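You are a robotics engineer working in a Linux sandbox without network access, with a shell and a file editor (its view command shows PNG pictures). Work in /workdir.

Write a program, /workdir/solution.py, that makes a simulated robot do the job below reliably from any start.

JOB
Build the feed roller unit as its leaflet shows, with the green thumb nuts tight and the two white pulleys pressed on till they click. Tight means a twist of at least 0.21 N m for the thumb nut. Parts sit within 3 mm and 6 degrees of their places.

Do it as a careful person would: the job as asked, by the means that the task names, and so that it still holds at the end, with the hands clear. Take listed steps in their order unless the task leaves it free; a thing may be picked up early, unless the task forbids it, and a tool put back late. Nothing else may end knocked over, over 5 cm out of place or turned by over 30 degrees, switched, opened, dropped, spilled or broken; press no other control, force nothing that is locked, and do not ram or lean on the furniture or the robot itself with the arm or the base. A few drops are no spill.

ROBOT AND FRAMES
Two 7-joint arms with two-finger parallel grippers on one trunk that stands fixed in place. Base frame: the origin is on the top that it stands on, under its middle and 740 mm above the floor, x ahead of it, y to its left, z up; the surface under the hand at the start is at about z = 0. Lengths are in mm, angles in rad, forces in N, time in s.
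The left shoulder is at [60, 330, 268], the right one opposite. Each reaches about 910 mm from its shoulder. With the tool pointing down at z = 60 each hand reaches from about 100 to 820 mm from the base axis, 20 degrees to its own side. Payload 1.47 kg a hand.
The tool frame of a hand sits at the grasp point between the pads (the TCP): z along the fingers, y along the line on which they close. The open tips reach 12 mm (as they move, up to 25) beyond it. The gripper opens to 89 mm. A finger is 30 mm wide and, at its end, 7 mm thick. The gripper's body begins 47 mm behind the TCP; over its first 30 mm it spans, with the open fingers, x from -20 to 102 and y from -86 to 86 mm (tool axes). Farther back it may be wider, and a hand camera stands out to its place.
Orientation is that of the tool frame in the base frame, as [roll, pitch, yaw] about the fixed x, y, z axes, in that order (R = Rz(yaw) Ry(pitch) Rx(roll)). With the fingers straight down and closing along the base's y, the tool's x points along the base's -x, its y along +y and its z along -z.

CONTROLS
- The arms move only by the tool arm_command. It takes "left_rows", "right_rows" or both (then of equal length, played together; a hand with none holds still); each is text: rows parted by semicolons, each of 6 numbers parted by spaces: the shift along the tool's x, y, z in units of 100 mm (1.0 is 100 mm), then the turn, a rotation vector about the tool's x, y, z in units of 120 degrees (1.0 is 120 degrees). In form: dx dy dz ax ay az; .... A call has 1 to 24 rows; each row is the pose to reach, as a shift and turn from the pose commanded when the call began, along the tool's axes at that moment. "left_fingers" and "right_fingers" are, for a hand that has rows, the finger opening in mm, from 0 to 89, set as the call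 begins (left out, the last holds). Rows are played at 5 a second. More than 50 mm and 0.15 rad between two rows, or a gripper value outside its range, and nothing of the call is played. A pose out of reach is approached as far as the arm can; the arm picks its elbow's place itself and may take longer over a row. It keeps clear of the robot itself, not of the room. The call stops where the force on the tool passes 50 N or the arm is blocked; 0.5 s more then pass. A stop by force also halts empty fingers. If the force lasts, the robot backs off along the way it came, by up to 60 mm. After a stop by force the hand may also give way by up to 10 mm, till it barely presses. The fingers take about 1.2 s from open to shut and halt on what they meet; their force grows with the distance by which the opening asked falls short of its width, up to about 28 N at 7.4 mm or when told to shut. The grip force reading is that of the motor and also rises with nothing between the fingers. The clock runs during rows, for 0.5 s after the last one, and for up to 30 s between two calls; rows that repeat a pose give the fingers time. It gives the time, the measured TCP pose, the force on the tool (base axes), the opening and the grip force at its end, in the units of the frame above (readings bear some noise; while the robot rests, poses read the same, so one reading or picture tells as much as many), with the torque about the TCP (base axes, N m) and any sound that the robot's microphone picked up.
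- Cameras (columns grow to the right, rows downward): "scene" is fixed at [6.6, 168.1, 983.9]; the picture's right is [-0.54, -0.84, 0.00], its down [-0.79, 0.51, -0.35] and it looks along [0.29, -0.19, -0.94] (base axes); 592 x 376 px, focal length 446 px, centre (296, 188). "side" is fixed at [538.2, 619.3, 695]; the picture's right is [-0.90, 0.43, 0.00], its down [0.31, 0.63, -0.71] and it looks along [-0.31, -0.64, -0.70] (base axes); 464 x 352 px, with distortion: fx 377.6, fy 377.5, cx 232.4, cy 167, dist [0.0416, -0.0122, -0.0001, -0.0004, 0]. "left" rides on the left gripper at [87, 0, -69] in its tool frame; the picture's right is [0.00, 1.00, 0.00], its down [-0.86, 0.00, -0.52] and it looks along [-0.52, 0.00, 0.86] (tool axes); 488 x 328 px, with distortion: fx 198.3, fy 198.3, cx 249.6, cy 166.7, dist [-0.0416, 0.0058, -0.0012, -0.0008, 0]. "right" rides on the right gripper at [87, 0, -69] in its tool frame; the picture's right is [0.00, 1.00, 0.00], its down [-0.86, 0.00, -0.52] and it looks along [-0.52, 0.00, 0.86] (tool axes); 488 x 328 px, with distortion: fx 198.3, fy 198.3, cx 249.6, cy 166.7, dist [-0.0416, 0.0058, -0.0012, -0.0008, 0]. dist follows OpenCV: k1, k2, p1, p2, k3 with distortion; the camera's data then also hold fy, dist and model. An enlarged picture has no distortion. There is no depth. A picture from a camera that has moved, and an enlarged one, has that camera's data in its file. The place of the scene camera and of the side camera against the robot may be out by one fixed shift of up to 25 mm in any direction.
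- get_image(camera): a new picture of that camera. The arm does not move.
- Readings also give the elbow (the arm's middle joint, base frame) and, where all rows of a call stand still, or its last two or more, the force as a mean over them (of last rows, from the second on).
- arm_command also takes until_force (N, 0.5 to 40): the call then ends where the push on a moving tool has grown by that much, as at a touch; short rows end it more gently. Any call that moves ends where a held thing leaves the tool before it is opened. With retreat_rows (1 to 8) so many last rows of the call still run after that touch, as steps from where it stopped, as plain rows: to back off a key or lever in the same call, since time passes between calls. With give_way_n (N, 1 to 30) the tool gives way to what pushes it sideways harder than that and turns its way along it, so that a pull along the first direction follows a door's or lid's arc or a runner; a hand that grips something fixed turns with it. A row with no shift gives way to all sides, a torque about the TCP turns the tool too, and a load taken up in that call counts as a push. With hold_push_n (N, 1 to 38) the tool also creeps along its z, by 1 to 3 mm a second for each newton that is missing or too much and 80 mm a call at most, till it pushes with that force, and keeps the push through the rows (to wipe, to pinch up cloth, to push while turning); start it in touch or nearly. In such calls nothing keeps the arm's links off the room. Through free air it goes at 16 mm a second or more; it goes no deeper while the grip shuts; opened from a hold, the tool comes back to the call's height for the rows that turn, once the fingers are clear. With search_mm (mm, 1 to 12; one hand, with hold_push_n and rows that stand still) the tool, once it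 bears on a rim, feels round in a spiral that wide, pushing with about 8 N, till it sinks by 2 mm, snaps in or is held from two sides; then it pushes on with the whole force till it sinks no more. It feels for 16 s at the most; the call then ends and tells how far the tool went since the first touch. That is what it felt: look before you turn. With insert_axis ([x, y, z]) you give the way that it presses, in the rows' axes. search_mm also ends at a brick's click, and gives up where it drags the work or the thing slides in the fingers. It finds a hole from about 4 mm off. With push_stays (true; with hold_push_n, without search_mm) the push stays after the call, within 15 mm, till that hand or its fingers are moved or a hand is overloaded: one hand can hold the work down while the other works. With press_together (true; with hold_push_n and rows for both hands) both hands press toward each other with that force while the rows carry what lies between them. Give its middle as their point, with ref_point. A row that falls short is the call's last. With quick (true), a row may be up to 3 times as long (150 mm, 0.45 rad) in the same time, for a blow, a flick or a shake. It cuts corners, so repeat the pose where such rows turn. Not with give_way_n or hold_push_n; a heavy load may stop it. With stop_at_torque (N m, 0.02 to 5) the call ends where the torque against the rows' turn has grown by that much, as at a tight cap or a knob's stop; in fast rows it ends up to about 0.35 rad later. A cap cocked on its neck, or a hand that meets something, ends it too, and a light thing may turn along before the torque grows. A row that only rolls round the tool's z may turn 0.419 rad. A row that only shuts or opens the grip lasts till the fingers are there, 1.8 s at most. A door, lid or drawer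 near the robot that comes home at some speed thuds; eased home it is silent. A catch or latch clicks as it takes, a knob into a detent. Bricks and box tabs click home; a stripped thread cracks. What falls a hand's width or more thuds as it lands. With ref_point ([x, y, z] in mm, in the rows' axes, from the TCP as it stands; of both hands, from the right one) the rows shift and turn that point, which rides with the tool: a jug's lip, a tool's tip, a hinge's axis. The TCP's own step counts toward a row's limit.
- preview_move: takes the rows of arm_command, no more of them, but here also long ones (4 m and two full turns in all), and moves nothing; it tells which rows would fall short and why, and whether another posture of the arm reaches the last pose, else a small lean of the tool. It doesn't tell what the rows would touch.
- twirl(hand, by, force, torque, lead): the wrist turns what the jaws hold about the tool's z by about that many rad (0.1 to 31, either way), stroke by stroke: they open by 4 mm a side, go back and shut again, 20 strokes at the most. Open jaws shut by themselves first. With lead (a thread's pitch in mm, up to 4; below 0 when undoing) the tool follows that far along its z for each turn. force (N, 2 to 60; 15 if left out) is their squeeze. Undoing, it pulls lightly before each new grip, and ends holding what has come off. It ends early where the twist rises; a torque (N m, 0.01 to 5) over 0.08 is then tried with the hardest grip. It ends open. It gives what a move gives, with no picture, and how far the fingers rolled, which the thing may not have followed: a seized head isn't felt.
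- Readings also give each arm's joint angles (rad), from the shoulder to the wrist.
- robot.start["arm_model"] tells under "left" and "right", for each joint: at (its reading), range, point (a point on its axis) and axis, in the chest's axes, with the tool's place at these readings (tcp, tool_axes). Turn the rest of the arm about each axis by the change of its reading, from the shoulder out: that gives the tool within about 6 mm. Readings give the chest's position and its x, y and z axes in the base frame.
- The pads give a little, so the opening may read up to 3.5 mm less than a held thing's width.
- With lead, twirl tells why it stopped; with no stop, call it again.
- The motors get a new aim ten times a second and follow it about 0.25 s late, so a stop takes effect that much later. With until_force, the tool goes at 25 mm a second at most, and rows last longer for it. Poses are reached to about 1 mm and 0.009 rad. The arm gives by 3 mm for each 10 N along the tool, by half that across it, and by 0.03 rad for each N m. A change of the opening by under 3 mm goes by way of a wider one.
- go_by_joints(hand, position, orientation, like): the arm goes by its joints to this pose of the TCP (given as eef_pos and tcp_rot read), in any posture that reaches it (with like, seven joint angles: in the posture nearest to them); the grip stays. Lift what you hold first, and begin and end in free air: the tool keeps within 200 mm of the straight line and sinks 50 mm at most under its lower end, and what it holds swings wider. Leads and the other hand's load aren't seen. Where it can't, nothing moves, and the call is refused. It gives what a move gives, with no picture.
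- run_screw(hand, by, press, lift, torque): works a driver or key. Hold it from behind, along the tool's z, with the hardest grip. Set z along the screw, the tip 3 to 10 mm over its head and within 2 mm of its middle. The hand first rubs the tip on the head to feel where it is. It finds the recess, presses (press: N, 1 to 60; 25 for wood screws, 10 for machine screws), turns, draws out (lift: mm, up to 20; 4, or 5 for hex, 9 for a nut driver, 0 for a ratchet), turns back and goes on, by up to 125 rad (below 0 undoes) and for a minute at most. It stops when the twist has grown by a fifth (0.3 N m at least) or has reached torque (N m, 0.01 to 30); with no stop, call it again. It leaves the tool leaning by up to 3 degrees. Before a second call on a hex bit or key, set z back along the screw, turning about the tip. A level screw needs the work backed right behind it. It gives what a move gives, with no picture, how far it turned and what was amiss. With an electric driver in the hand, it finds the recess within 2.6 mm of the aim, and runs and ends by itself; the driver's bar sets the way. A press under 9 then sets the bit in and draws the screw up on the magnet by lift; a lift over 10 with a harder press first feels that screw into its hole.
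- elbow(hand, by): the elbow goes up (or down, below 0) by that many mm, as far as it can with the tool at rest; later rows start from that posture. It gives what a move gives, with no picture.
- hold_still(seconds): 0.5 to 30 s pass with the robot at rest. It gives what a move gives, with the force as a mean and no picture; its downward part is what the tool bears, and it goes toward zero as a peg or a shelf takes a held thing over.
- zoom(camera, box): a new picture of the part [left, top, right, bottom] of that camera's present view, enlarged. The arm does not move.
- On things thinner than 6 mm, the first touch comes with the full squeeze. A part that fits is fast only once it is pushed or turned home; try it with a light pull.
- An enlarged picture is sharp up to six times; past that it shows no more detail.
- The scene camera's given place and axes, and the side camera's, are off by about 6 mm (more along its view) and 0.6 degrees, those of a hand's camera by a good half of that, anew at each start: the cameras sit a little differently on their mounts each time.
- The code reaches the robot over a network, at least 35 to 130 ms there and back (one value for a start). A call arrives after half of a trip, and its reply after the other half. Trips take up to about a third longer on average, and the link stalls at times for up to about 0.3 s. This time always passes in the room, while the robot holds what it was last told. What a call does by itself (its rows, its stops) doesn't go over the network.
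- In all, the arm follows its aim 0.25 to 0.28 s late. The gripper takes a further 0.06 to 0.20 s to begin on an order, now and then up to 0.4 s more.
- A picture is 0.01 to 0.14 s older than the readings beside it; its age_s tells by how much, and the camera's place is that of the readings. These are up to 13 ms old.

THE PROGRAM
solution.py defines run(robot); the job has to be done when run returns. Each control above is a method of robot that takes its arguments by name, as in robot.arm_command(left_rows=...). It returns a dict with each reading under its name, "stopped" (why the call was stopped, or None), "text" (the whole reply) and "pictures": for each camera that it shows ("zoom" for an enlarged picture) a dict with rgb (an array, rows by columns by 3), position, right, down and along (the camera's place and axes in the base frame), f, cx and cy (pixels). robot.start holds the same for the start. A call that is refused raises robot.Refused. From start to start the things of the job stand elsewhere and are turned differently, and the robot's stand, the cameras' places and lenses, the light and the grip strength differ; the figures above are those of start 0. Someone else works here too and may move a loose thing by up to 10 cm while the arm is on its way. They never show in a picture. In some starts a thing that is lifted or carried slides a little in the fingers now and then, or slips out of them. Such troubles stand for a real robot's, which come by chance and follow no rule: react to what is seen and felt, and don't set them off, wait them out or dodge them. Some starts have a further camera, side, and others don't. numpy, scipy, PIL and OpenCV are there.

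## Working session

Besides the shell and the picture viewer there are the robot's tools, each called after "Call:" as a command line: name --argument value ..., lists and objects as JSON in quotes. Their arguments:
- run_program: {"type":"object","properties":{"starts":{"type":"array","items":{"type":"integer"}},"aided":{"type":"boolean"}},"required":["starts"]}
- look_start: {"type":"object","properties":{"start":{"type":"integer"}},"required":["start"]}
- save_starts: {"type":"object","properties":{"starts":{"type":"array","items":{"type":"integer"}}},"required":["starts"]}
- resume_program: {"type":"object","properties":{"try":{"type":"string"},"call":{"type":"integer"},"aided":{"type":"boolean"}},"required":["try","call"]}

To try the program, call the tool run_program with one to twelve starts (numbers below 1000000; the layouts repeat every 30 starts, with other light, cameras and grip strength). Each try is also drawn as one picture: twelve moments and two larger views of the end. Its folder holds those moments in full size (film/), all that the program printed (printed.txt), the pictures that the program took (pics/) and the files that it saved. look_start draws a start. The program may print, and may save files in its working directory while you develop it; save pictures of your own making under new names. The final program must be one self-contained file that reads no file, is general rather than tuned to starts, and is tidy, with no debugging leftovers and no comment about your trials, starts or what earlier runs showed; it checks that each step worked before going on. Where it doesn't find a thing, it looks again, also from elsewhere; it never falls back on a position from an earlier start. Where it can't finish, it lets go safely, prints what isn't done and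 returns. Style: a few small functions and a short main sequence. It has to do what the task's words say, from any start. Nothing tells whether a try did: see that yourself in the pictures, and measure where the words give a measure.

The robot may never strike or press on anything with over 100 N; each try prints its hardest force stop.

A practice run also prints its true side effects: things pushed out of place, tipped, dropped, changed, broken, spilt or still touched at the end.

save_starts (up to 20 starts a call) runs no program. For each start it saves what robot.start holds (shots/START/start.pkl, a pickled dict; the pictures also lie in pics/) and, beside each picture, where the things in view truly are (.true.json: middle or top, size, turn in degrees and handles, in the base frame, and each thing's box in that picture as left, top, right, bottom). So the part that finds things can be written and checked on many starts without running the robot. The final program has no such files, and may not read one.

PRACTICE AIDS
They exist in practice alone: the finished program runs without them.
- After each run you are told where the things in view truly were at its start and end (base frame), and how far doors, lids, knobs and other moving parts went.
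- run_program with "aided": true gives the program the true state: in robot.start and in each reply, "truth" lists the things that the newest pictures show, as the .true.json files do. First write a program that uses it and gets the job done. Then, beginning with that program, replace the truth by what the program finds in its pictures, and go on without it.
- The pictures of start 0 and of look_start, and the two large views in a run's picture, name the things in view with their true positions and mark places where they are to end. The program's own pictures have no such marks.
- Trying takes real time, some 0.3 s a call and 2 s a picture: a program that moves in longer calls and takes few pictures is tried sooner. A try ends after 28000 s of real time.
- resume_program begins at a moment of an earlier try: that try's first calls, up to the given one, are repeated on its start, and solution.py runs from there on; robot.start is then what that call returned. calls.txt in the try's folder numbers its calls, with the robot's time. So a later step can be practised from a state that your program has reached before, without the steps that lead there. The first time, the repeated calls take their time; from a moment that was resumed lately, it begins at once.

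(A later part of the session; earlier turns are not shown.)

```bash
cd /workdir; cat xb.sh rb.sh dev/harness.py dev/st.py dev/t_plan.py dev/x_drop.py dev/x_d1.py dev/sum.sh dev/ed.py; cat dev/load.py; nproc
```

```text
#!/bin/bash
# experiment build: xb.sh dev/x1.py
cd /workdir; { for f in src/[1-8]* "$@" dev/harness.py; do cat $f; echo; done; } > solution.py; python3 -m py_compile solution.py
#!/bin/bash
# resume build: rb.sh runs/017_start2 CALL [experiment.py]   (default experiment: carry on with the job)
cd /workdir; python3 - "$1" "$2" <<'P'
import sys, base64, pickle, os
d, n = sys.argv[1], int(sys.argv[2])
st = pickle.load(open('%s/state%04d.pkl' % (d, n), 'rb'))
if os.path.exists(d + '/tiles.pkl'): st['tiles'] = pickle.load(open(d + '/tiles.pkl', 'rb'))
open('dev/_state.py', 'w').write('_STATE = %r\n_CALL = %d\n' % (base64.b64encode(pickle.dumps(st)).decode(), n))
P
./xb.sh dev/_state.py ${3:-dev/x_on.py}

# ======================= development harness (not part of the final program)
import pickle as _pk, time as _tm, traceback as _tb
np.set_printoptions(precision=2, suppress=True, linewidth=220)
_log = None; CAP = 2400
def log(*a):
    print(*a, file=_log, flush=True)
class _Proxy:
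    def __init__(s, robot):
        s._r = robot; s.start = robot.start; s.Refused = robot.Refused; s.n = 0; s.t0 = _tm.time(); s.clock = robot.start['clock']
    def __getattr__(s, name):
        f = getattr(s._r, name)
        def call(**k):
            s.n += 1
            if _tm.time() - s.t0 > CAP: raise RuntimeError('time cap')
            a = {q: (v if not q.endswith('_rows') else '%d:%s' % (v.count(';') + 1, np.array(v.split(';')[-1].split(), float) * [100, 100, 100, 120, 120, 120])) for q, v in k.items() if q != 'like'}
            a = {q: (np.array(v) if isinstance(v, list) else round(v, 2) if isinstance(v, float) else v) for q, v in a.items()}
            head = '  #%d %s %s' % (s.n, name, ' '.join('%s=%s' % kv for kv in a.items()))
            try: r = f(**k)
            except s._r.Refused as e:
                log(head, 'REFUSED', str(e)[:200]); raise
            side = k.get('hand') or ('left' if 'left_rows' in k else 'right')
            if side + '_eef_pos' in r and name != 'preview_move':
                s.clock = r.get('clock', s.clock)
                extra = {q: v for q, v in r.items() if q not in s.start and q not in ('truth','stops so far') and 'joints allow' not in q and 'mean force' not in q}
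                log(head, '->', 't%.0f' % s.clock, 'p', r[side + '_eef_pos'], 'F', r[side + '_force'], 'T', r[side + '_wrist_torque'], 'w', r[side + '_grip_width'], r[side + '_finger_force'], (r['stopped'] or '').replace('the force on the tool','F').replace(' (left hand)','').replace(' (right hand)','')[:110], extra or '')
            elif name == 'preview_move': log(head, '->', r['text'][:200].replace('\n', ' '))
            else: log(head)
            return r
        return call
def draw(view, items, name=None):
    im = np.ascontiguousarray(cv2.resize(view.rgb, None, fx=2, fy=2, interpolation=cv2.INTER_CUBIC))
    for shape, pose in items:
        for u, v in view.project(view.trace(shape, pose)[0]):
            if abs(u) < 1e4 and abs(v) < 1e4: cv2.circle(im, (int(round((2 * u + .5) * 8)), int(round((2 * v + .5) * 8))), 10, (255, 0, 255), -1, cv2.LINE_AA, 3)
    if name: cv2.imwrite(name + '.jpg', im[..., ::-1])
    return im
def _fmt(x):
    if isinstance(x, Fit): return 'None' if x.shape is None else '%s %s t%.0f/%.0f s%.2f' % (x.shape.name.split()[-1], x.pose.p.round(1), tilt_of(x.pose.axis) / DEG, bearing(x.pose.axis) / DEG, x.score)
    if isinstance(x, Grip): return 'grip %.1f %s pitch %d tool %s tilt %.0f yaw %.0f held %s' % (x.cost, x.arm.side, x.pitch, x.tool.p.round(1), tilt_of(-x.tool.axis) / DEG, bearing(x.tool.R[:, 0]) / DEG, x.held.p.round(1))
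    if isinstance(x, Pose): return '%s ax%s' % (x.p.round(1), (x.axis / DEG).round(1))
    if isinstance(x, Step): return x.shape.name
    if isinstance(x, (Round, Plate)): return x.name
    if isinstance(x, Arm): return x.side
    if isinstance(x, (float, np.floating)): return '%.2f' % x
    if isinstance(x, list): return '[%s]' % ' | '.join(_fmt(y) for y in x[:30] if not isinstance(y, View))
    return str(x)[:60]
def _wrap(cls, name, pre=False):
    f = getattr(cls, name)
    def g(self, *a, **k):
        if pre: log('>>', name, *map(_fmt, a))
        t = _tm.process_time()
        try: r = f(self, *a, **k)
        except Trouble as e:
            log('!!', name, e); raise
        log('==', name, *([] if pre else map(_fmt, a)), '->', _fmt(r), 'cpu%.0f' % (_tm.process_time() - t), '#%d' % ROBOT.n); return r
    setattr(cls, name, g)
_refine = refine; _LAST = []
def refine(views, shape, pose, *a, **k):
    f = _refine(views, shape, pose, *a, **k); _LAST.append((views, f)); del _LAST[:-400]; return f
def _snap(cls, name, pick):
    f = getattr(cls, name)
    def g(self, *a, **k):
        del _LAST[:]
        try: return f(self, *a, **k)
        finally:
            if _LAST:
                views, fit = pick(_LAST); log('   fits', name, _fmt(fit) if name != 'in_hand' else _fmt([_LAST[0][1], fit]))
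                cv2.imwrite('%04d_%s.jpg' % (ROBOT.n, name), cv2.resize(np.hstack([draw(v, [(fit.shape, fit.pose)])[:, 160:816] for v in views]), None, fx=.6, fy=.6, interpolation=cv2.INTER_AREA)[..., ::-1])
    setattr(cls, name, g)
def _state(b):
    return dict(fixtures=[tuple(x) for x in b.fixtures], base=tuple(b.base), active=b.active and b.active.side, ndone=len(b.done), loose=[(f.shape.name, tuple(f.pose), f.score) for f in b.loose],
                arms=[(a.error, a.grey, a.base and tuple(a.base), tuple(a.mount), {k: a.lens[k] for k in ('f', 'cx', 'cy', 'dist')}) for a in b.arms], aims=[tuple(a.aim) for a in b.arms])
def restore(robot, st):
    robot.start = dict(robot.start); robot.start['pictures'] = {k: dict(a[4], position=[0, 0, 0], right=X, down=Y, along=Z) for k, a in zip(('left', 'right'), st['arms'])}
    b = Bench(robot); shapes = {s.name: s for s in KIT}
    for k, (arm, a) in enumerate(zip(b.arms, st['arms'])):
        arm.error, arm.grey, arm.base, arm.mount = a[0], a[1], a[2] and Pose(*a[2]), Pose(*a[3])
        if 'aims' in st and np.linalg.norm(st['aims'][k][0] - arm.pose.p) < 7: arm.aim = Pose(*st['aims'][k])
    b.fixtures = [Block(*x) for x in st['fixtures']]; b.base = Pose(*st['base']); b.active = {a.side: a for a in b.arms}.get(st['active'])
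    b.loose = [Fit(shapes[n], Pose(*p), s) for n, p, s in st['loose']]; b.done = ORDER[:st['ndone'] if 'ndone' in st else len(st['fitted'])]
    b.tiles = [View(dict(rgb=cv2.imdecode(np.frombuffer(j, np.uint8), 1), f=f, cx=c[0] + .5, cy=c[1] + .5, position=e, right=A[:, 0], down=A[:, 1], along=A[:, 2]), 500, np.zeros(6), g) for j, f, c, e, A, g in st.get('tiles', ())]
    if 'fitted' in st: b.fixtures = [x for x in b.fixtures if x.top != STUD_TOP and tuple(x.half)[:2] != (90, 40)]
    return b
BENCH = []
def _hooks():
    bi = Bench.__init__
    Bench.__init__ = lambda self, r: (bi(self, r), BENCH.append(self))[0]
    for n in ('clasp', 'in_hand'): _snap(Fitter, n, lambda L: max(L, key=lambda x: x[1].score))
    _snap(Bench, 'inspect', lambda L: L[-1])
    _snap(Bench, 'examine', lambda L: max([x for x in L if x[0] is L[-1][0]], key=lambda x: x[1].score))
    for n in ('examine', 'hints_in'): _wrap(Bench, n)
    for n in ('search', 'calibrate'): _wrap(Bench, n, True)
    for n in ('direct_grip', 'enter'): _wrap(Fitter, n)
    for n in ('clasp', 'restage', 'fit', 'put_back', 'redo'): _wrap(Fitter, n, True)
    f = Fitter.fit
    def g(self, *a):
        if not self.bench.done: _pk.dump([(cv2.imencode('.jpg', v.rgb, [1, 92])[1].tobytes(), v.f, v.centre, v.eye, v.axes, v.grey) for v in self.bench.tiles], open('tiles.pkl', 'wb'))
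        _pk.dump(_state(self.bench), open('state%04d.pkl' % ROBOT.n, 'wb')); return f(self, *a)
    Fitter.fit = g
    tr = Bench.track
    def tk(self, arm, views):
        n = len(_LAST); r = tr(self, arm, views); log('   base', _fmt(_LAST[-1][1]), 'shift %.1f' % r); return r
    Bench.track = tk
    ins = Bench.inspect
    def ik(self, arm, step, x):
        r = ins(self, arm, step, x)
        if r: log('HEIGHT', step.shape.name, r.pose.p - seat_on(arm.base, step, x).p)
        return r
    Bench.inspect = ik
    h = Fitter.in_hand
    def k(self, arm):
        old = arm.load.held; h(self, arm); new = arm.load.held
        log('   held', old.p, '->', new.p - old.p, turn_between(old.R, new.R) / DEG)
    Fitter.in_hand = k
_print = print; _SAID = Counter()
def print(*a, **k):
    if 'file' in k: return _print(*a, **k)
    t = ' '.join(map(str, a)); _SAID[t] += 1
    if _log: _print('SAID', t, file=_log)
    if _SAID[t] == 1: _print(t[:110])
_run = run
def run(robot):
    global _log, ROBOT
    _log = open('log.txt', 'w'); ROBOT = _Proxy(robot); t = _tm.time(); _hooks()
    try:
        if '_STATE' in globals():
            import base64; ROBOT.n = _CALL; experiment(ROBOT, restore(ROBOT, _pk.loads(base64.b64decode(_STATE))))
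        else: _run(ROBOT)
    except Exception:
        log(_tb.format_exc()); print(_tb.format_exc().strip().split('\n')[-1][:200])
    print('done', len(BENCH[-1].done) if BENCH else 0, 'calls', ROBOT.n, 'clock', ROBOT.clock, 'real %.0f' % (_tm.time() - t), 'cpu %.0f' % _tm.process_time())
from load import *
class R0:
    def __init__(s): s.start=pickle.load(open('/workdir/shots/0/start.pkl','rb'))
def state(f):
    if not f.endswith('.pkl'): f=sorted(glob.glob('/workdir/runs/'+f+'/state*.pkl'))[-1]
    return restore(R0(),pickle.load(open(f,'rb')))
def plan(b,name='a',extra=()):
    y0=b.base.p[1]; S=1.2
    xs,ys=np.meshgrid(np.arange(520,-60,-1/S),np.arange(y0+400,y0-400,-1/S),indexing='ij')
    P=np.dstack([xs,ys,0*xs]); H=np.zeros(xs.shape)
    for k in b.blocks():
        be,ov=k.offsets(P); H=np.where(be<=0,np.maximum(H,-ov),H)
    im=cv2.applyColorMap((np.sqrt(H.clip(0,160)/160)*255).astype(np.uint8),cv2.COLORMAP_VIRIDIS)
    for f in b.loose: cv2.putText(im,f.shape.name.split()[-1][:3],(int((y0+400-f.pose.p[1])*S)+10,int((520-f.pose.p[0])*S)),0,.4,(255,255,255))
    cv2.imwrite(f'/workdir/v/{name}.png',im); return im
def full(run,f=None):
    st=pickle.load(open(f or sorted(glob.glob(f'/workdir/runs/{run}/state*'))[-1],'rb')); st['tiles']=pickle.load(open(f'/workdir/runs/{run}/tiles.pkl','rb')); return restore(R0(),st)
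def viewer(run,b):
    P=pics(run); A={a.side:a for a in b.arms}
    return P,lambda n,d=260: View(P[n],d,A[P[n]['side']].error,A[P[n]['side']].grey)
from st import *
class Stop(Exception): pass
def dry(b, step, x):
    f=Fitter(b)
    def take(part,grip): print('   TAKE',fmt(part),fmt(grip))
    def bring(arm,seat,*a): print("   TO",fmt(seat[0])); raise Stop
    f.take=take; f.set_down=bring
    t=time.time()
    try:
        c=f.choose(step,x); print('   direct',fmt(list(c)))
    except Stop: pass
    except (Trouble,Stuck) as e: print('   !!',e)
    print('   %.1fs'%(time.time()-t))
if __name__=='__main__':
  for run in sys.argv[1:]:
    b=state(run); print(run,len(b.done))
    for p in list(b.loose):
        if abs(p.pose.axis[2])<.995 or p.pose.axis[2]<0 and not p.shape.reversible:
            keep=b.loose; step,x=[(s,x) for s,x in ORDER[len(b.done):] if s.shape is p.shape][0]
            b.loose=[q for q in keep if q is p or q.shape is not p.shape]
            print(' ',fmt(p)); dry(b,step,x); b.loose=keep
# drops on purpose, to exercise the recovery
DROPS = {}
def inject(plan):
    DROPS.update(plan)
    def drop(arm, phase):
        n = len(BENCH[-1].done)
        if arm.load and DROPS.get(n) == phase:
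            del DROPS[n]; log('SAID DROP', arm.load.shape.name, phase, arm.pose.p)
            load, arm.load = arm.load, None
            arm.grip(arm.width + 10); arm.load = load; arm.grip(0); arm.grip(0)
    take, rise, swing = Fitter.take, Bench.rise, Arm.swing
    def t(self, part, grip): take(self, part, grip); drop(grip.arm, 'lift')
    def r(self, arm, h):
        if arm.load and DROPS.get(len(BENCH[-1].done)) == 'rise': arm.shift(Z * (h - arm.aim.p[2]) * 0.6); drop(arm, 'rise')
        return rise(self, arm, h)
    def s(self, target):
        if self.load and DROPS.get(len(BENCH[-1].done)) == 'way': swing(self, Pose((self.aim.p + target.p) / 2, self.aim.R)); drop(self, 'way')
        ok = swing(self, target); drop(self, 'over'); return ok
    Fitter.take, Bench.rise, Arm.swing = t, r, s
_run0 = run
def run(robot):
    rng = np.random.default_rng(int(abs(robot.start['left_eef_pos'][0]) * 10))
    inject({n: str(rng.choice(['rise', 'way', 'over'])) for n in (2, 3)})
    del ORDER[4:]
    _run0(robot)
#!/bin/bash
# dev/sum.sh run_dir [all]: compact account of a try
pat='^(>> (restage|put_back|redo)|== enter.*False|SAID|Traceback|[A-Za-z_.<>]*(Error|Stuck|Trouble))'
[ -n "$2" ] && pat='^(>> (clasp|restage|put_back|redo)|== (enter|examine)|SAID|   (held|base|fits inspect)|HEIGHT|Traceback|[A-Za-z_.<>]*(Error|Stuck|Trouble))'
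awk '/^  #/{n=$1} /^>> fit/{f=1} f||/SAID/{print $0, n}' $1/log.txt | grep -E "$pat" | sed 's/ ax\[[^]]*\]//g; s/  */ /g; s/ cpu[0-9]* #[0-9]*//; s/\[ /[/g; s/ \]/]/g' | cut -c1-170
import re,glob
def sub(f,a,b):
    f=glob.glob('/workdir/src/'+f+'*')[0]; s=open(f).read(); assert s.count(a)>=1,(f,a); open(f,'w').write(s.replace(a,b))
def cut(f,a,b,new):
    f=glob.glob('/workdir/src/'+f+'*')[0]; s=open(f).read(); i=s.index(a); j=s.index(b,i) if b else len(s); open(f,'w').write(s[:i]+new+s[j:])
import glob,pickle,time,json,re,sys
exec(''.join(open(f).read() for f in sorted(glob.glob('/workdir/src/[1-8]*.py'))))
run=None; exec(open('/workdir/dev/harness.py').read()); print=_print; log=print
def pics(run):
    out={}
    N=re.findall(r'#(\d+) zoom camera=(\w+)',open(f'/workdir/runs/{run}/log.txt').read())
    F=sorted(glob.glob(f'/workdir/runs/{run}/pics/*_zoom.json'),key=lambda f:int(f.split('/')[-1].split('_')[0]))
    if len(F)!=len(N): print('pics',len(F),'zooms',len(N))
    for f,(n,side) in zip(F[::-1],N[::-1]):
        d={k:np.array(v) if isinstance(v,list) else v for k,v in json.load(open(f)).items()}
        d['rgb']=cv2.imread(f[:-4]+'png')[...,::-1].copy(); d['side']=side; out[int(n)]=d
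    return out
def sheet(ims,cols,name='a',s=.5):
    ims=[cv2.resize(i,None,fx=s,fy=s,interpolation=cv2.INTER_AREA) for i in ims]; h=max(i.shape[0] for i in ims); w=max(i.shape[1] for i in ims)
    ims=[np.pad(i,((0,h-i.shape[0]),(0,w-i.shape[1]),(0,0))) for i in ims]; ims+=[ims[0]*0]*(-len(ims)%cols)
    cv2.imwrite(f'/workdir/v/{name}.png',np.vstack([np.hstack(ims[k:k+cols]) for k in range(0,len(ims),cols)])[...,::-1])
fmt=_fmt
2
```

```bash
cd /workdir; dev/sum.sh runs/023_start17 all | head -60; ls runs/023_start17 | grep state
```

```text
>> clasp bush [54.5 639.3 9.6] t0/-24 s0.85 grip 3.4 left pitch 0 tool [54.6 639.3 36.6] tilt 0 yaw 156 held [0. 0. 27.] #230
 held [-0.14 0. 26.46] -> [1.66 -0.58 -0.] [-0.01 -0.08 -0.] #243
== enter left [261.1 427.6 41.2] 9.50 -> True #247
 base plate [262.8 409.9 7.] t0/0 s0.71 shift 0.1 #256
 fits inspect bush [262.8 427.1 15.4] t0/14 s0.80 #256
HEIGHT bronze bush [0.16 0.18 0.69] #256
>> clasp bush [213.2 115. 9.5] t0/-29 s0.75 grip 13.9 left pitch 0 tool [213.2 115. 36.5] tilt 0 yaw -84 held [0. 0. 27.] #256
 held [0.54 -0. 27.13] -> [0.93 -0.34 -0.] [-0.01 -0.07 -0.] #268
== enter left [261.3 393.7 41.9] 9.50 -> False #302
 base plate [262.5 409.8 7.] t0/0 s0.64 shift 0.7 #309
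 base plate [262.6 409.9 7.] t0/0 s0.62 shift 0.6 #315
 base plate [262.6 409.8 7.] t0/0 s0.64 shift 0.6 #325
 fits inspect bush [261.1 393.9 20.2] t0/30 s0.22 #325
 held [1.47 -0.34 27.13] -> [-2.38 -0.33 0.] [-0. -0.16 -0.] #328
== enter left [261.6 392.9 41.9] 9.50 -> False #337
 base plate [262.3 409.1 7.] t0/0 s0.68 shift 1.3 #344
 base plate [262.3 409.1 7.] t0/0 s0.68 shift 0.1 #350
 base plate [262.3 409.1 7.] t0/0 s0.66 shift 0.0 #360
 fits inspect bush [260.5 392.8 19.7] t0/36 s0.24 #360
 held [-0.91 -0.67 27.13] -> [1.46 0.22 0.] [0. -0.31 0.] #363
== enter left [261.3 391.9 41.9] 9.50 -> False #364
 base plate [262.3 409.2 7.] t0/0 s0.68 shift 0.2 #371
 fits inspect bush [260.7 391. 20.8] t0/-54 s0.23 #375
SAID the bronze bush slipped out of the fingers #375
 base plate [262.5 409.1 7.] t0/0 s0.68 shift 0.3 #383
 base plate [262.4 409.1 7.] t0/0 s0.69 shift 0.2 #389
 base plate [262.3 409.2 7.] t0/0 s0.66 shift 0.1 #399
 fits inspect bush [260.3 392.1 18.9] t0/-51 s0.23 #399
SAID the bronze bush is not on the unit #399
== examine bush [213.2 115. 9.5] t0/-29 s0.75 -> None #408
== examine bush [208.4 415.9 13.2] t180/0 s0.24 -> bush [206.8 417. 8.4] t180/43 s0.87 #438
>> clasp bush [440.6 344. 9.7] t0/-157 s0.90 grip 20.4 left pitch 0 tool [440.6 344. 36.7] tilt 0 yaw 84 held [0. 0. 27.] #438
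 held [0.12 -0. 27.86] -> [0.58 -0.21 0.] [-0.01 -0.03 -0.] #452
== enter left [261.4 392.1 42.6] 9.50 -> False #453
 base plate [262.4 409.1 7.] t0/0 s0.71 shift 0.2 #460
 base plate [262.3 409.1 7.] t0/0 s0.68 shift 0.1 #466
 base plate [262.3 409.1 7.] t0/0 s0.67 shift 0.1 #476
 fits inspect bush [260.7 392.2 20.1] t0/14 s0.23 #476
 held [0.69 -0.21 27.86] -> [0.32 -0. 0.] [-0. -0. 0.] #479
== enter left [261.1 392.2 42.6] 9.50 -> False #480
 base plate [262.4 408.9 7.] t0/0 s0.74 shift 0.4 #487
 base plate [262.4 409. 7.] t0/0 s0.71 shift 0.3 #493
 base plate [262.4 409. 7.] t0/0 s0.69 shift 0.2 #503
 fits inspect bush [260.7 392. 19.4] t0/-43 s0.22 #503
 held [1.01 -0.21 27.86] -> [-0.1 -0.06 0.] [-0. 0.07 0.] #506
== enter left [261.2 392.1 42.6] 9.50 -> False #507
 base plate [262.4 409. 7.] t0/0 s0.69 shift 0.3 #514
 base plate [262.4 409. 7.] t0/0 s0.66 shift 0.3 #520
 base plate [262.4 408.9 7.] t0/0 s0.64 shift 0.3 #530
 fits inspect bush [260.9 392.1 20.5] t0/30 s0.22 #530
 held [0.91 -0.28 27.86] -> [1.28 0.13 0.] [0. -0.2 0.] #533
== enter left [259.9 391.7 42.6] 9.50 -> False #534
 base plate [262.3 408.9 7.] t0/0 s0.68 shift 0.2 #541
 base plate [262.3 409. 7.] t0/0 s0.65 shift 0.2 #547
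 fits inspect bush [261.1 390.4 20.5] t0/179 s0.22 #548
SAID the bronze bush slipped out of the fingers #548
 base plate [262.2 408.9 7.] t0/0 s0.70 shift 0.3 #556
 base plate [262.3 409. 7.] t0/0 s0.61 shift 0.1 #562
 base plate [262.3 409. 7.] t0/0 s0.65 shift 0.1 #572
 fits inspect bush [260.7 392.4 20.] t0/57 s0.21 #572
state0230.pkl
state0256.pkl
state0438.pkl
state0596.pkl
state0616.pkl
state0756.pkl
state0776.pkl
state0796.pkl
state0819.pkl
state0839.pkl
state0891.pkl
state0915.pkl
state0949.pkl
```

```bash
cd /workdir; sed -n '/#256/,/#456/p' runs/023_start17/log.txt | grep -v zoom | cut -c1-250 | sed -n '1,75p'; ls runs/023_start17/*.jpg | head -40
```

```text
   base plate [262.8 409.9   7. ] t0/0 s0.71 shift 0.1
   fits inspect bush [262.8 427.1  15.4] t0/14 s0.80
HEIGHT bronze bush [0.16 0.18 0.69]
== fit -> True cpu5 #256
>> fit bronze bush -17.00
== direct_grip bush [440.6 344.    9.7] t0/-157 s0.90 bronze bush -17.00 [0] -> grip 14.1 left pitch 0 tool [440.6 344.   36.7] tilt 0 yaw 84 held [ 0.  0. 27.] cpu0 #256
== direct_grip bush [113.5 525.4   9.2] t0/-152 s0.84 bronze bush -17.00 [0] -> None cpu0 #256
== direct_grip bush [213.2 115.    9.5] t0/-29 s0.75 bronze bush -17.00 [0] -> grip 13.9 left pitch 0 tool [213.2 115.   36.5] tilt 0 yaw -84 held [ 0.  0. 27.] cpu1 #256
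>> clasp bush [213.2 115.    9.5] t0/-29 s0.75 grip 13.9 left pitch 0 tool [213.2 115.   36.5] tilt 0 yaw -84 held [ 0.  0. 27.]
  #257 go_by_joints hand=left position=[213.21 114.98 214.9 ] orientation=[ 3.14  0.   -1.47] -> t517 p [212.3, 114.8, 214.6] F [0.5, -0.8, -0.8] T [-0.02, 0.02, -0.03] w 31.3 0.0  
  #258 arm_command left_rows=7:[  0.02  -0.03 128.44   0.     0.     0.  ] -> t519 p [213.0, 115.8, 85.0] F [-0.1, -0.7, 0.2] T [0.01, -0.01, 0.04] w 31.3 0.0  
  #259 arm_command left_rows=1:[0. 0. 0. 0. 0. 0.] left_fingers=30.0 -> t520 p [212.6, 116.4, 84.7] F [0.5, 0.2, -0.5] T [-0.02, 0.01, -0.01] w 30.3 0.0  
  #261 arm_command until_force=6 left_rows=3:[ 0.04  0.01 30.    0.    0.    0.  ] -> t522 p [213.8, 116.1, 56.1] F [-0.5, -0.4, -0.3] T [-0.01, -0.01, 0.03] w 30.3 0.0  
  #262 arm_command until_force=6 left_rows=4:[ 0.  0. 20.  0.  0.  0.] -> t524 p [212.8, 115.4, 36.6] F [0.0, -0.8, 0.4] T [-0.04, 0.01, 0.02] w 30.3 0.1  
  #263 arm_command left_rows=1:[0. 0. 0. 0. 0. 0.] left_fingers=0.0 -> t525 p [212.6, 115.8, 36.3] F [0.5, 0.7, -1.6] T [-0.01, 0.04, -0.03] w 21.7 21.7  
   fits clasp bush [213.2 115.    9.5] t0/-29 s0.84
== clasp -> None cpu0 #263
  #264 arm_command left_rows=4:[ -0.     0.01 -25.     0.     0.     0.  ] -> t526 p [213.0, 115.3, 60.8] F [0.0, 0.0, -1.0] T [-0.05, 0.02, -0.03] w 21.7 21.7  
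  #265 arm_command left_rows=6:[  -0.02    0.03 -151.93    0.      0.      0.  ] -> t528 p [212.4, 116.0, 213.5] F [-0.2, 0.5, 0.3] T [0.03, 0.02, 0.01] w 21.7 22.3  
  #266 go_by_joints hand=left position=[262.25 393.33 213.39] orientation=[ 3.14  0.   -0.73] -> t531 p [261.9, 393.6, 213.5] F [-0.5, 0.9, 0.2] T [0.01, -0.01, 0.0] w 21.7 22.2  
  #267 arm_command left_rows=1:[ 0.  0. 20.  0.  0.  0.] -> t532 p [262.2, 394.0, 192.9] F [-0.5, 0.2, -0.3] T [0.05, -0.02, 0.02] w 21.7 22.3  
   fits in_hand [bush [263.5 393.2 165.8] t0/12 s0.69 | bush [263.5 393.2 165.8] t0/12 s0.69]
   held [ 0.54 -0.   27.13] -> [ 0.93 -0.34 -0.  ] [-0.01 -0.07 -0.  ]
  #269 arm_command until_force=8 left_rows=7:[ -0.96   0.34 134.     0.01   0.07   0.  ] -> t538 p [260.2, 393.7, 59.0] F [-0.3, 0.6, -0.4] T [-0.01, -0.01, -0.04] w 21.7 21.7  
  #270 arm_command until_force=5 give_way_n=1.5 left_rows=6:[-0.02  0.   17.    0.    0.    0.  ] -> t539 p [260.9, 393.7, 49.4] F [0.0, -0.3, -0.8] T [-0.03, 0.0, 0.0] w 21.7 22.1 stopped in row 6: F changed by as much as was asked; the commanded po
  #271 arm_command until_force=8 left_rows=1:[ 0.28 -0.28 -8.    0.1   0.07 -0.23] -> t540 p [261.6, 394.5, 56.9] F [0.4, -0.4, -0.8] T [0.01, 0.0, 0.02] w 21.7 21.8  
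  #272 arm_command until_force=5 give_way_n=1.5 left_rows=6:[-0.02  0.   17.    0.    0.    0.  ] -> t542 p [261.4, 393.7, 49.2] F [-0.2, -1.7, 2.0] T [-0.01, 0.01, 0.03] w 21.7 22.0 stopped in row 5: F changed by as much as was asked; the commanded 
  #273 arm_command until_force=8 left_rows=1:[ 0.16 -1.12 -8.    0.1   0.07 -0.34] -> t543 p [261.6, 394.3, 58.2] F [-0.6, 0.3, -1.1] T [0.01, 0.01, 0.0] w 21.7 22.3  
  #274 arm_command until_force=5 give_way_n=1.5 left_rows=6:[-0.02  0.   17.    0.    0.    0.  ] -> t544 p [261.7, 394.2, 51.3] F [0.1, -0.1, 0.2] T [-0.01, 0.0, -0.01] w 21.7 22.1 stopped in row 5: F changed by as much as was asked; the commanded p
  #275 arm_command until_force=8 left_rows=1:[-1.01  0.04 -8.    0.1   0.07 -0.34] -> t545 p [260.6, 394.9, 58.3] F [-0.4, 0.4, -0.1] T [0.0, -0.03, 0.0] w 21.7 22.0  
  #276 arm_command until_force=5 give_way_n=1.5 left_rows=6:[-0.02  0.   17.    0.    0.    0.  ] -> t546 p [261.1, 394.9, 51.0] F [0.0, -0.3, 0.0] T [-0.04, 0.0, -0.01] w 21.7 22.1 stopped in row 5: F changed by as much as was asked; the commanded p
  #277 arm_command until_force=8 left_rows=1:[ 0.04  1.55 -8.    0.1   0.07  0.29] -> t547 p [261.3, 393.8, 59.4] F [0.1, 0.4, -0.1] T [-0.02, 0.0, 0.02] w 21.7 22.0  
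  #278 arm_command until_force=5 give_way_n=1.5 left_rows=6:[-0.02  0.   17.    0.    0.    0.  ] -> t549 p [261.3, 393.5, 48.8] F [0.1, -0.2, 0.2] T [-0.01, 0.0, 0.02] w 21.7 21.9 stopped in row 6: F changed by as much as was asked; the commanded po
  #279 arm_command until_force=8 left_rows=1:[ 0.34  0.94 -8.    0.1   0.07  0.29] -> t550 p [260.7, 391.8, 56.6] F [-0.6, 0.8, -1.0] T [0.03, 0.02, 0.01] w 21.7 22.2  
  #280 arm_command until_force=5 give_way_n=1.5 left_rows=6:[-0.02  0.   17.    0.    0.    0.  ] -> t551 p [260.8, 392.4, 50.5] F [0.1, -0.4, -0.3] T [0.05, 0.02, 0.01] w 21.7 22.0 stopped in row 4: F changed by as much as was asked; the commanded p
  #281 arm_command until_force=8 left_rows=1:[ 0.69 -1.43 -8.    0.1   0.07  0.18] -> t552 p [261.5, 392.8, 58.3] F [-0.3, -1.4, 0.5] T [-0.03, -0.01, -0.01] w 21.7 21.9  
  #282 arm_command until_force=5 give_way_n=1.5 left_rows=6:[-0.02  0.   17.    0.    0.    0.  ] -> t554 p [261.4, 392.8, 50.4] F [-0.1, 0.7, -0.5] T [0.0, -0.03, 0.01] w 21.7 21.9 stopped in row 5: F changed by as much as was asked; the commanded p
  #283 arm_command until_force=8 left_rows=1:[-0.69 -0.61 -8.    0.1   0.07  0.18] -> t554 p [260.6, 393.7, 59.1] F [-0.7, 0.7, -0.3] T [-0.02, -0.02, -0.02] w 21.7 21.8  
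  #284 arm_command until_force=5 give_way_n=1.5 left_rows=6:[-0.02  0.   17.    0.    0.    0.  ] -> t556 p [261.3, 393.6, 50.2] F [0.0, 0.1, 0.5] T [0.0, 0.0, -0.02] w 21.7 21.9 stopped in row 5: F changed by as much as was asked; the commanded pose
  #285 arm_command until_force=8 left_rows=1:[ 1.06 -2.2  -8.    0.1   0.07  0.29] -> t557 p [263.0, 395.1, 58.5] F [0.3, -1.2, -0.6] T [0.03, -0.02, -0.04] w 21.7 21.9  
  #286 arm_command until_force=5 give_way_n=1.5 left_rows=6:[-0.02  0.   17.    0.    0.    0.  ] -> t558 p [263.3, 394.8, 52.0] F [-0.1, -0.5, 0.0] T [-0.03, 0.02, 0.0] w 21.7 21.8 stopped in row 4: F changed by as much as was asked; the commanded p
  #287 arm_command until_force=8 left_rows=1:[-1.26 -0.21 -8.    0.1   0.07  0.29] -> t559 p [261.4, 396.5, 60.0] F [-0.5, 0.4, -0.5] T [0.01, 0.0, 0.02] w 21.7 21.3  
  #288 arm_command until_force=5 give_way_n=1.5 left_rows=6:[-0.02  0.   17.    0.    0.    0.  ] -> t561 p [262.6, 396.1, 51.8] F [-1.2, -0.8, 0.6] T [-0.02, 0.02, -0.02] w 21.7 22.0 stopped in row 5: F changed by as much as was asked; the commanded
  #289 arm_command until_force=8 left_rows=1:[-1.27  1.16 -8.    0.1   0.07  0.29] -> t562 p [260.7, 396.0, 59.3] F [0.2, 0.2, 0.5] T [0.02, 0.02, 0.0] w 21.7 22.0  
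  #290 arm_command until_force=5 give_way_n=1.5 left_rows=6:[-0.02  0.   17.    0.    0.    0.  ] -> t563 p [261.1, 396.0, 51.7] F [-0.1, 0.1, -0.1] T [0.01, -0.02, -0.06] w 21.7 21.8 stopped in row 5: F changed by as much as was asked; the commanded
  #291 arm_command until_force=8 left_rows=1:[-0.71  1.65 -8.    0.04  0.07 -0.23] -> t564 p [259.8, 395.3, 59.8] F [-0.3, 0.2, -0.2] T [0.01, -0.02, 0.01] w 21.7 22.2  
  #292 arm_command until_force=5 give_way_n=1.5 left_rows=6:[-0.02  0.   17.    0.    0.    0.  ] -> t565 p [260.4, 395.0, 51.6] F [0.6, -0.6, 0.6] T [-0.03, -0.01, 0.01] w 21.7 21.9 stopped in row 5: F changed by as much as was asked; the commanded 
  #293 arm_command until_force=8 left_rows=1:[-0.23  1.95 -8.    0.04 -0.05 -0.23] -> t566 p [258.7, 394.2, 58.8] F [-0.6, 0.2, 0.3] T [-0.01, -0.03, -0.02] w 21.7 22.2  
  #294 arm_command until_force=5 give_way_n=1.5 left_rows=6:[-0.02  0.   17.    0.    0.    0.  ] -> t568 p [259.5, 393.9, 51.2] F [0.0, -1.9, 1.2] T [0.01, -0.01, 0.0] w 21.7 22.1 stopped in row 5: F changed by as much as was asked; the commanded po
  #295 arm_command until_force=8 left_rows=1:[ 1.15  1.3  -8.    0.04 -0.05 -0.23] -> t568 p [259.0, 392.6, 59.4] F [0.7, -0.6, -1.0] T [0.01, 0.01, -0.01] w 21.7 21.7  
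  #296 arm_command until_force=5 give_way_n=1.5 left_rows=6:[-0.02  0.   17.    0.    0.    0.  ] -> t570 p [260.5, 393.2, 46.9] F [0.1, 0.2, -0.6] T [0.0, -0.03, -0.03] w 21.7 21.8 stopped in row 6: F changed by as much as was asked; the commanded p
  #297 arm_command until_force=8 left_rows=1:[ 1.57  1.07 -8.   -0.2  -0.22 -0.23] -> t571 p [260.4, 391.5, 54.9] F [0.8, -0.4, -0.5] T [0.02, -0.03, 0.01] w 21.7 21.7  
  #298 arm_command until_force=5 give_way_n=1.5 left_rows=6:[-0.02  0.   17.    0.    0.    0.  ] -> t572 p [260.8, 391.8, 50.6] F [-0.3, 0.8, 0.0] T [0.01, 0.03, 0.04] w 21.7 21.6 stopped in row 3: F changed by as much as was asked; the commanded po
  #299 arm_command until_force=8 left_rows=1:[ 1.4  -1.06 -7.99 -0.2  -0.16 -0.34] -> t573 p [261.7, 391.5, 57.5] F [-2.3, 1.1, -0.6] T [-0.08, -0.17, -0.13] w 21.7 21.9  
  #300 arm_command until_force=5 give_way_n=1.5 left_rows=6:[-0.02  0.   17.    0.    0.    0.  ] -> t574 p [262.0, 391.9, 57.0] F [-0.2, -0.1, 0.0] T [0.01, 0.02, 0.0] w 21.7 22.2 stopped in row 2: F changed by as much as was asked; the commanded po
  #301 arm_command until_force=8 left_rows=1:[ 0.56 -1.75 -8.    0.33 -0.45  0.06] -> t575 p [263.8, 393.6, 64.7] F [-1.0, 2.2, -3.2] T [0.05, -0.04, -0.06] w 21.7 21.9  
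  #302 arm_command until_force=5 give_way_n=1.5 left_rows=6:[-0.02  0.   17.    0.    0.    0.  ] -> t576 p [264.6, 394.1, 64.8] F [-0.5, -0.5, 0.6] T [-0.07, -0.04, -0.03] w 21.7 22.2 stopped in row 3: F changed by as much as was asked; the commande
== enter left [261.3 393.7  41.9] ax[  0.1  -0.  -57.3] 9.50 -> False cpu0 #302
  #303 arm_command left_rows=5:[   1.34    0.24 -148.67    0.      0.      0.  ] -> t578 p [265.0, 393.5, 213.3] F [0.5, -0.7, -0.6] T [-0.04, -0.01, -0.01] w 21.7 21.3  
  #304 go_by_joints hand=left position=[238.15 392.91 228.68] orientation=[3.14 0.   3.14] -> t583 p [238.0, 392.8, 228.6] F [-0.3, 0.0, -0.2] T [0.0, 0.01, 0.01] w 21.7 22.0  
  #307 go_by_joints hand=left position=[298.69 435.76 228.68] orientation=[ 3.14  0.   -0.52] -> t588 p [298.8, 436.2, 228.7] F [0.0, 0.3, -0.2] T [-0.03, 0.0, -0.01] w 21.7 21.5  
   base plate [262.5 409.8   7. ] t0/0 s0.64 shift 0.7
  #310 go_by_joints hand=left position=[258.04 380.06 243.68] orientation=[-3.14  0.   -2.36] -> t592 p [258.1, 380.5, 243.4] F [-0.5, 0.3, -0.1] T [-0.01, 0.01, 0.01] w 21.7 22.3  
  #313 go_by_joints hand=left position=[287.87 371.97 247.96] orientation=[ 3.14  0.21 -0.52] -> t596 p [288.0, 372.0, 248.0] F [-0.2, 0.3, -0.8] T [0.0, 0.02, 0.02] w 21.7 22.3  
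   base plate [262.6 409.9   7. ] t0/0 s0.62 shift 0.6
  #316 go_by_joints hand=left position=[113.96 510.54 215.19] orientation=[ 3.14 -0.4  -1.05] -> t602 p [113.9, 511.0, 215.0] F [-0.1, -0.3, 0.9] T [-0.01, 0.01, 0.0] w 21.7 22.5  
  #317 arm_command left_rows=2:[45.13  0.   19.08  0.   13.08  0.  ] -> t604 p [138.8, 467.8, 215.2] F [0.2, -0.5, -1.3] T [-0.03, 0.04, -0.02] w 21.7 21.9  
  #318 arm_command left_rows=2:[-13.9    0.    19.13   0.     0.     0.  ] -> t604 p [140.0, 468.0, 191.8] F [0.7, 1.0, -0.3] T [0.06, 0.0, -0.04] w 21.7 21.7  
  #321 arm_command left_rows=1:[ 12.85   0.   -17.68   0.     0.     0.  ] -> t606 p [139.5, 467.3, 214.2] F [0.2, -0.6, -0.7] T [0.02, -0.04, 0.0] w 21.7 22.0  
  #322 arm_command left_rows=2:[-39.64   0.   -28.8   -0.   -13.08   0.  ] -> t607 p [114.4, 511.7, 214.7] F [-0.2, -0.7, 0.3] T [-0.01, 0.01, -0.02] w 21.7 21.2  
  #323 go_by_joints hand=left position=[287.2  443.04 228.68] orientation=[3.14 0.   0.  ] -> t610 p [287.5, 443.3, 228.9] F [-0.3, 0.5, -0.3] T [-0.01, -0.01, 0.02] w 21.7 22.0  
   base plate [262.6 409.8   7. ] t0/0 s0.64 shift 0.6
   fits inspect bush [261.1 393.9  20.2] t0/30 s0.22
  #326 go_by_joints hand=left position=[263.54 394.23 213.4 ] orientation=[-3.14 -0.   -2.41] -> t618 p [263.8, 394.4, 213.8] F [-0.2, -0.3, 0.3] T [0.02, -0.01, 0.03] w 21.7 22.4  
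  #327 arm_command left_rows=2:[-0.02  0.   20.01  0.    0.    0.  ] -> t619 p [262.4, 394.5, 194.1] F [-0.1, 0.0, -0.1] T [0.02, -0.02, 0.0] w 21.7 22.0  
runs/023_start17/0125_examine.jpg
runs/023_start17/0129_examine.jpg
runs/023_start17/0133_examine.jpg
runs/023_start17/0137_examine.jpg
runs/023_start17/0141_examine.jpg
runs/023_start17/0147_examine.jpg
runs/023_start17/0151_examine.jpg
runs/023_start17/0160_examine.jpg
runs/023_start17/0168_examine.jpg
runs/023_start17/0176_examine.jpg
runs/023_start17/0180_examine.jpg
runs/023_start17/0184_examine.jpg
runs/023_start17/0188_examine.jpg
runs/023_start17/0192_examine.jpg
runs/023_start17/0200_examine.jpg
runs/023_start17/0208_examine.jpg
runs/023_start17/0212_examine.jpg
runs/023_start17/0220_examine.jpg
runs/023_start17/0224_examine.jpg
runs/023_start17/0230_examine.jpg
runs/023_start17/0238_clasp.jpg
runs/023_start17/0243_in_hand.jpg
runs/023_start17/0256_inspect.jpg
runs/023_start17/0263_clasp.jpg
runs/023_start17/0268_in_hand.jpg
runs/023_start17/0325_inspect.jpg
runs/023_start17/0328_in_hand.jpg
runs/023_start17/0360_inspect.jpg
runs/023_start17/0363_in_hand.jpg
runs/023_start17/0375_inspect.jpg
runs/023_start17/0399_inspect.jpg
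runs/023_start17/0408_examine.jpg
runs/023_start17/0438_examine.jpg
runs/023_start17/0447_clasp.jpg
runs/023_start17/0452_in_hand.jpg
runs/023_start17/0476_inspect.jpg
runs/023_start17/0479_in_hand.jpg
runs/023_start17/0503_inspect.jpg
runs/023_start17/0506_in_hand.jpg
runs/023_start17/0530_inspect.jpg
```

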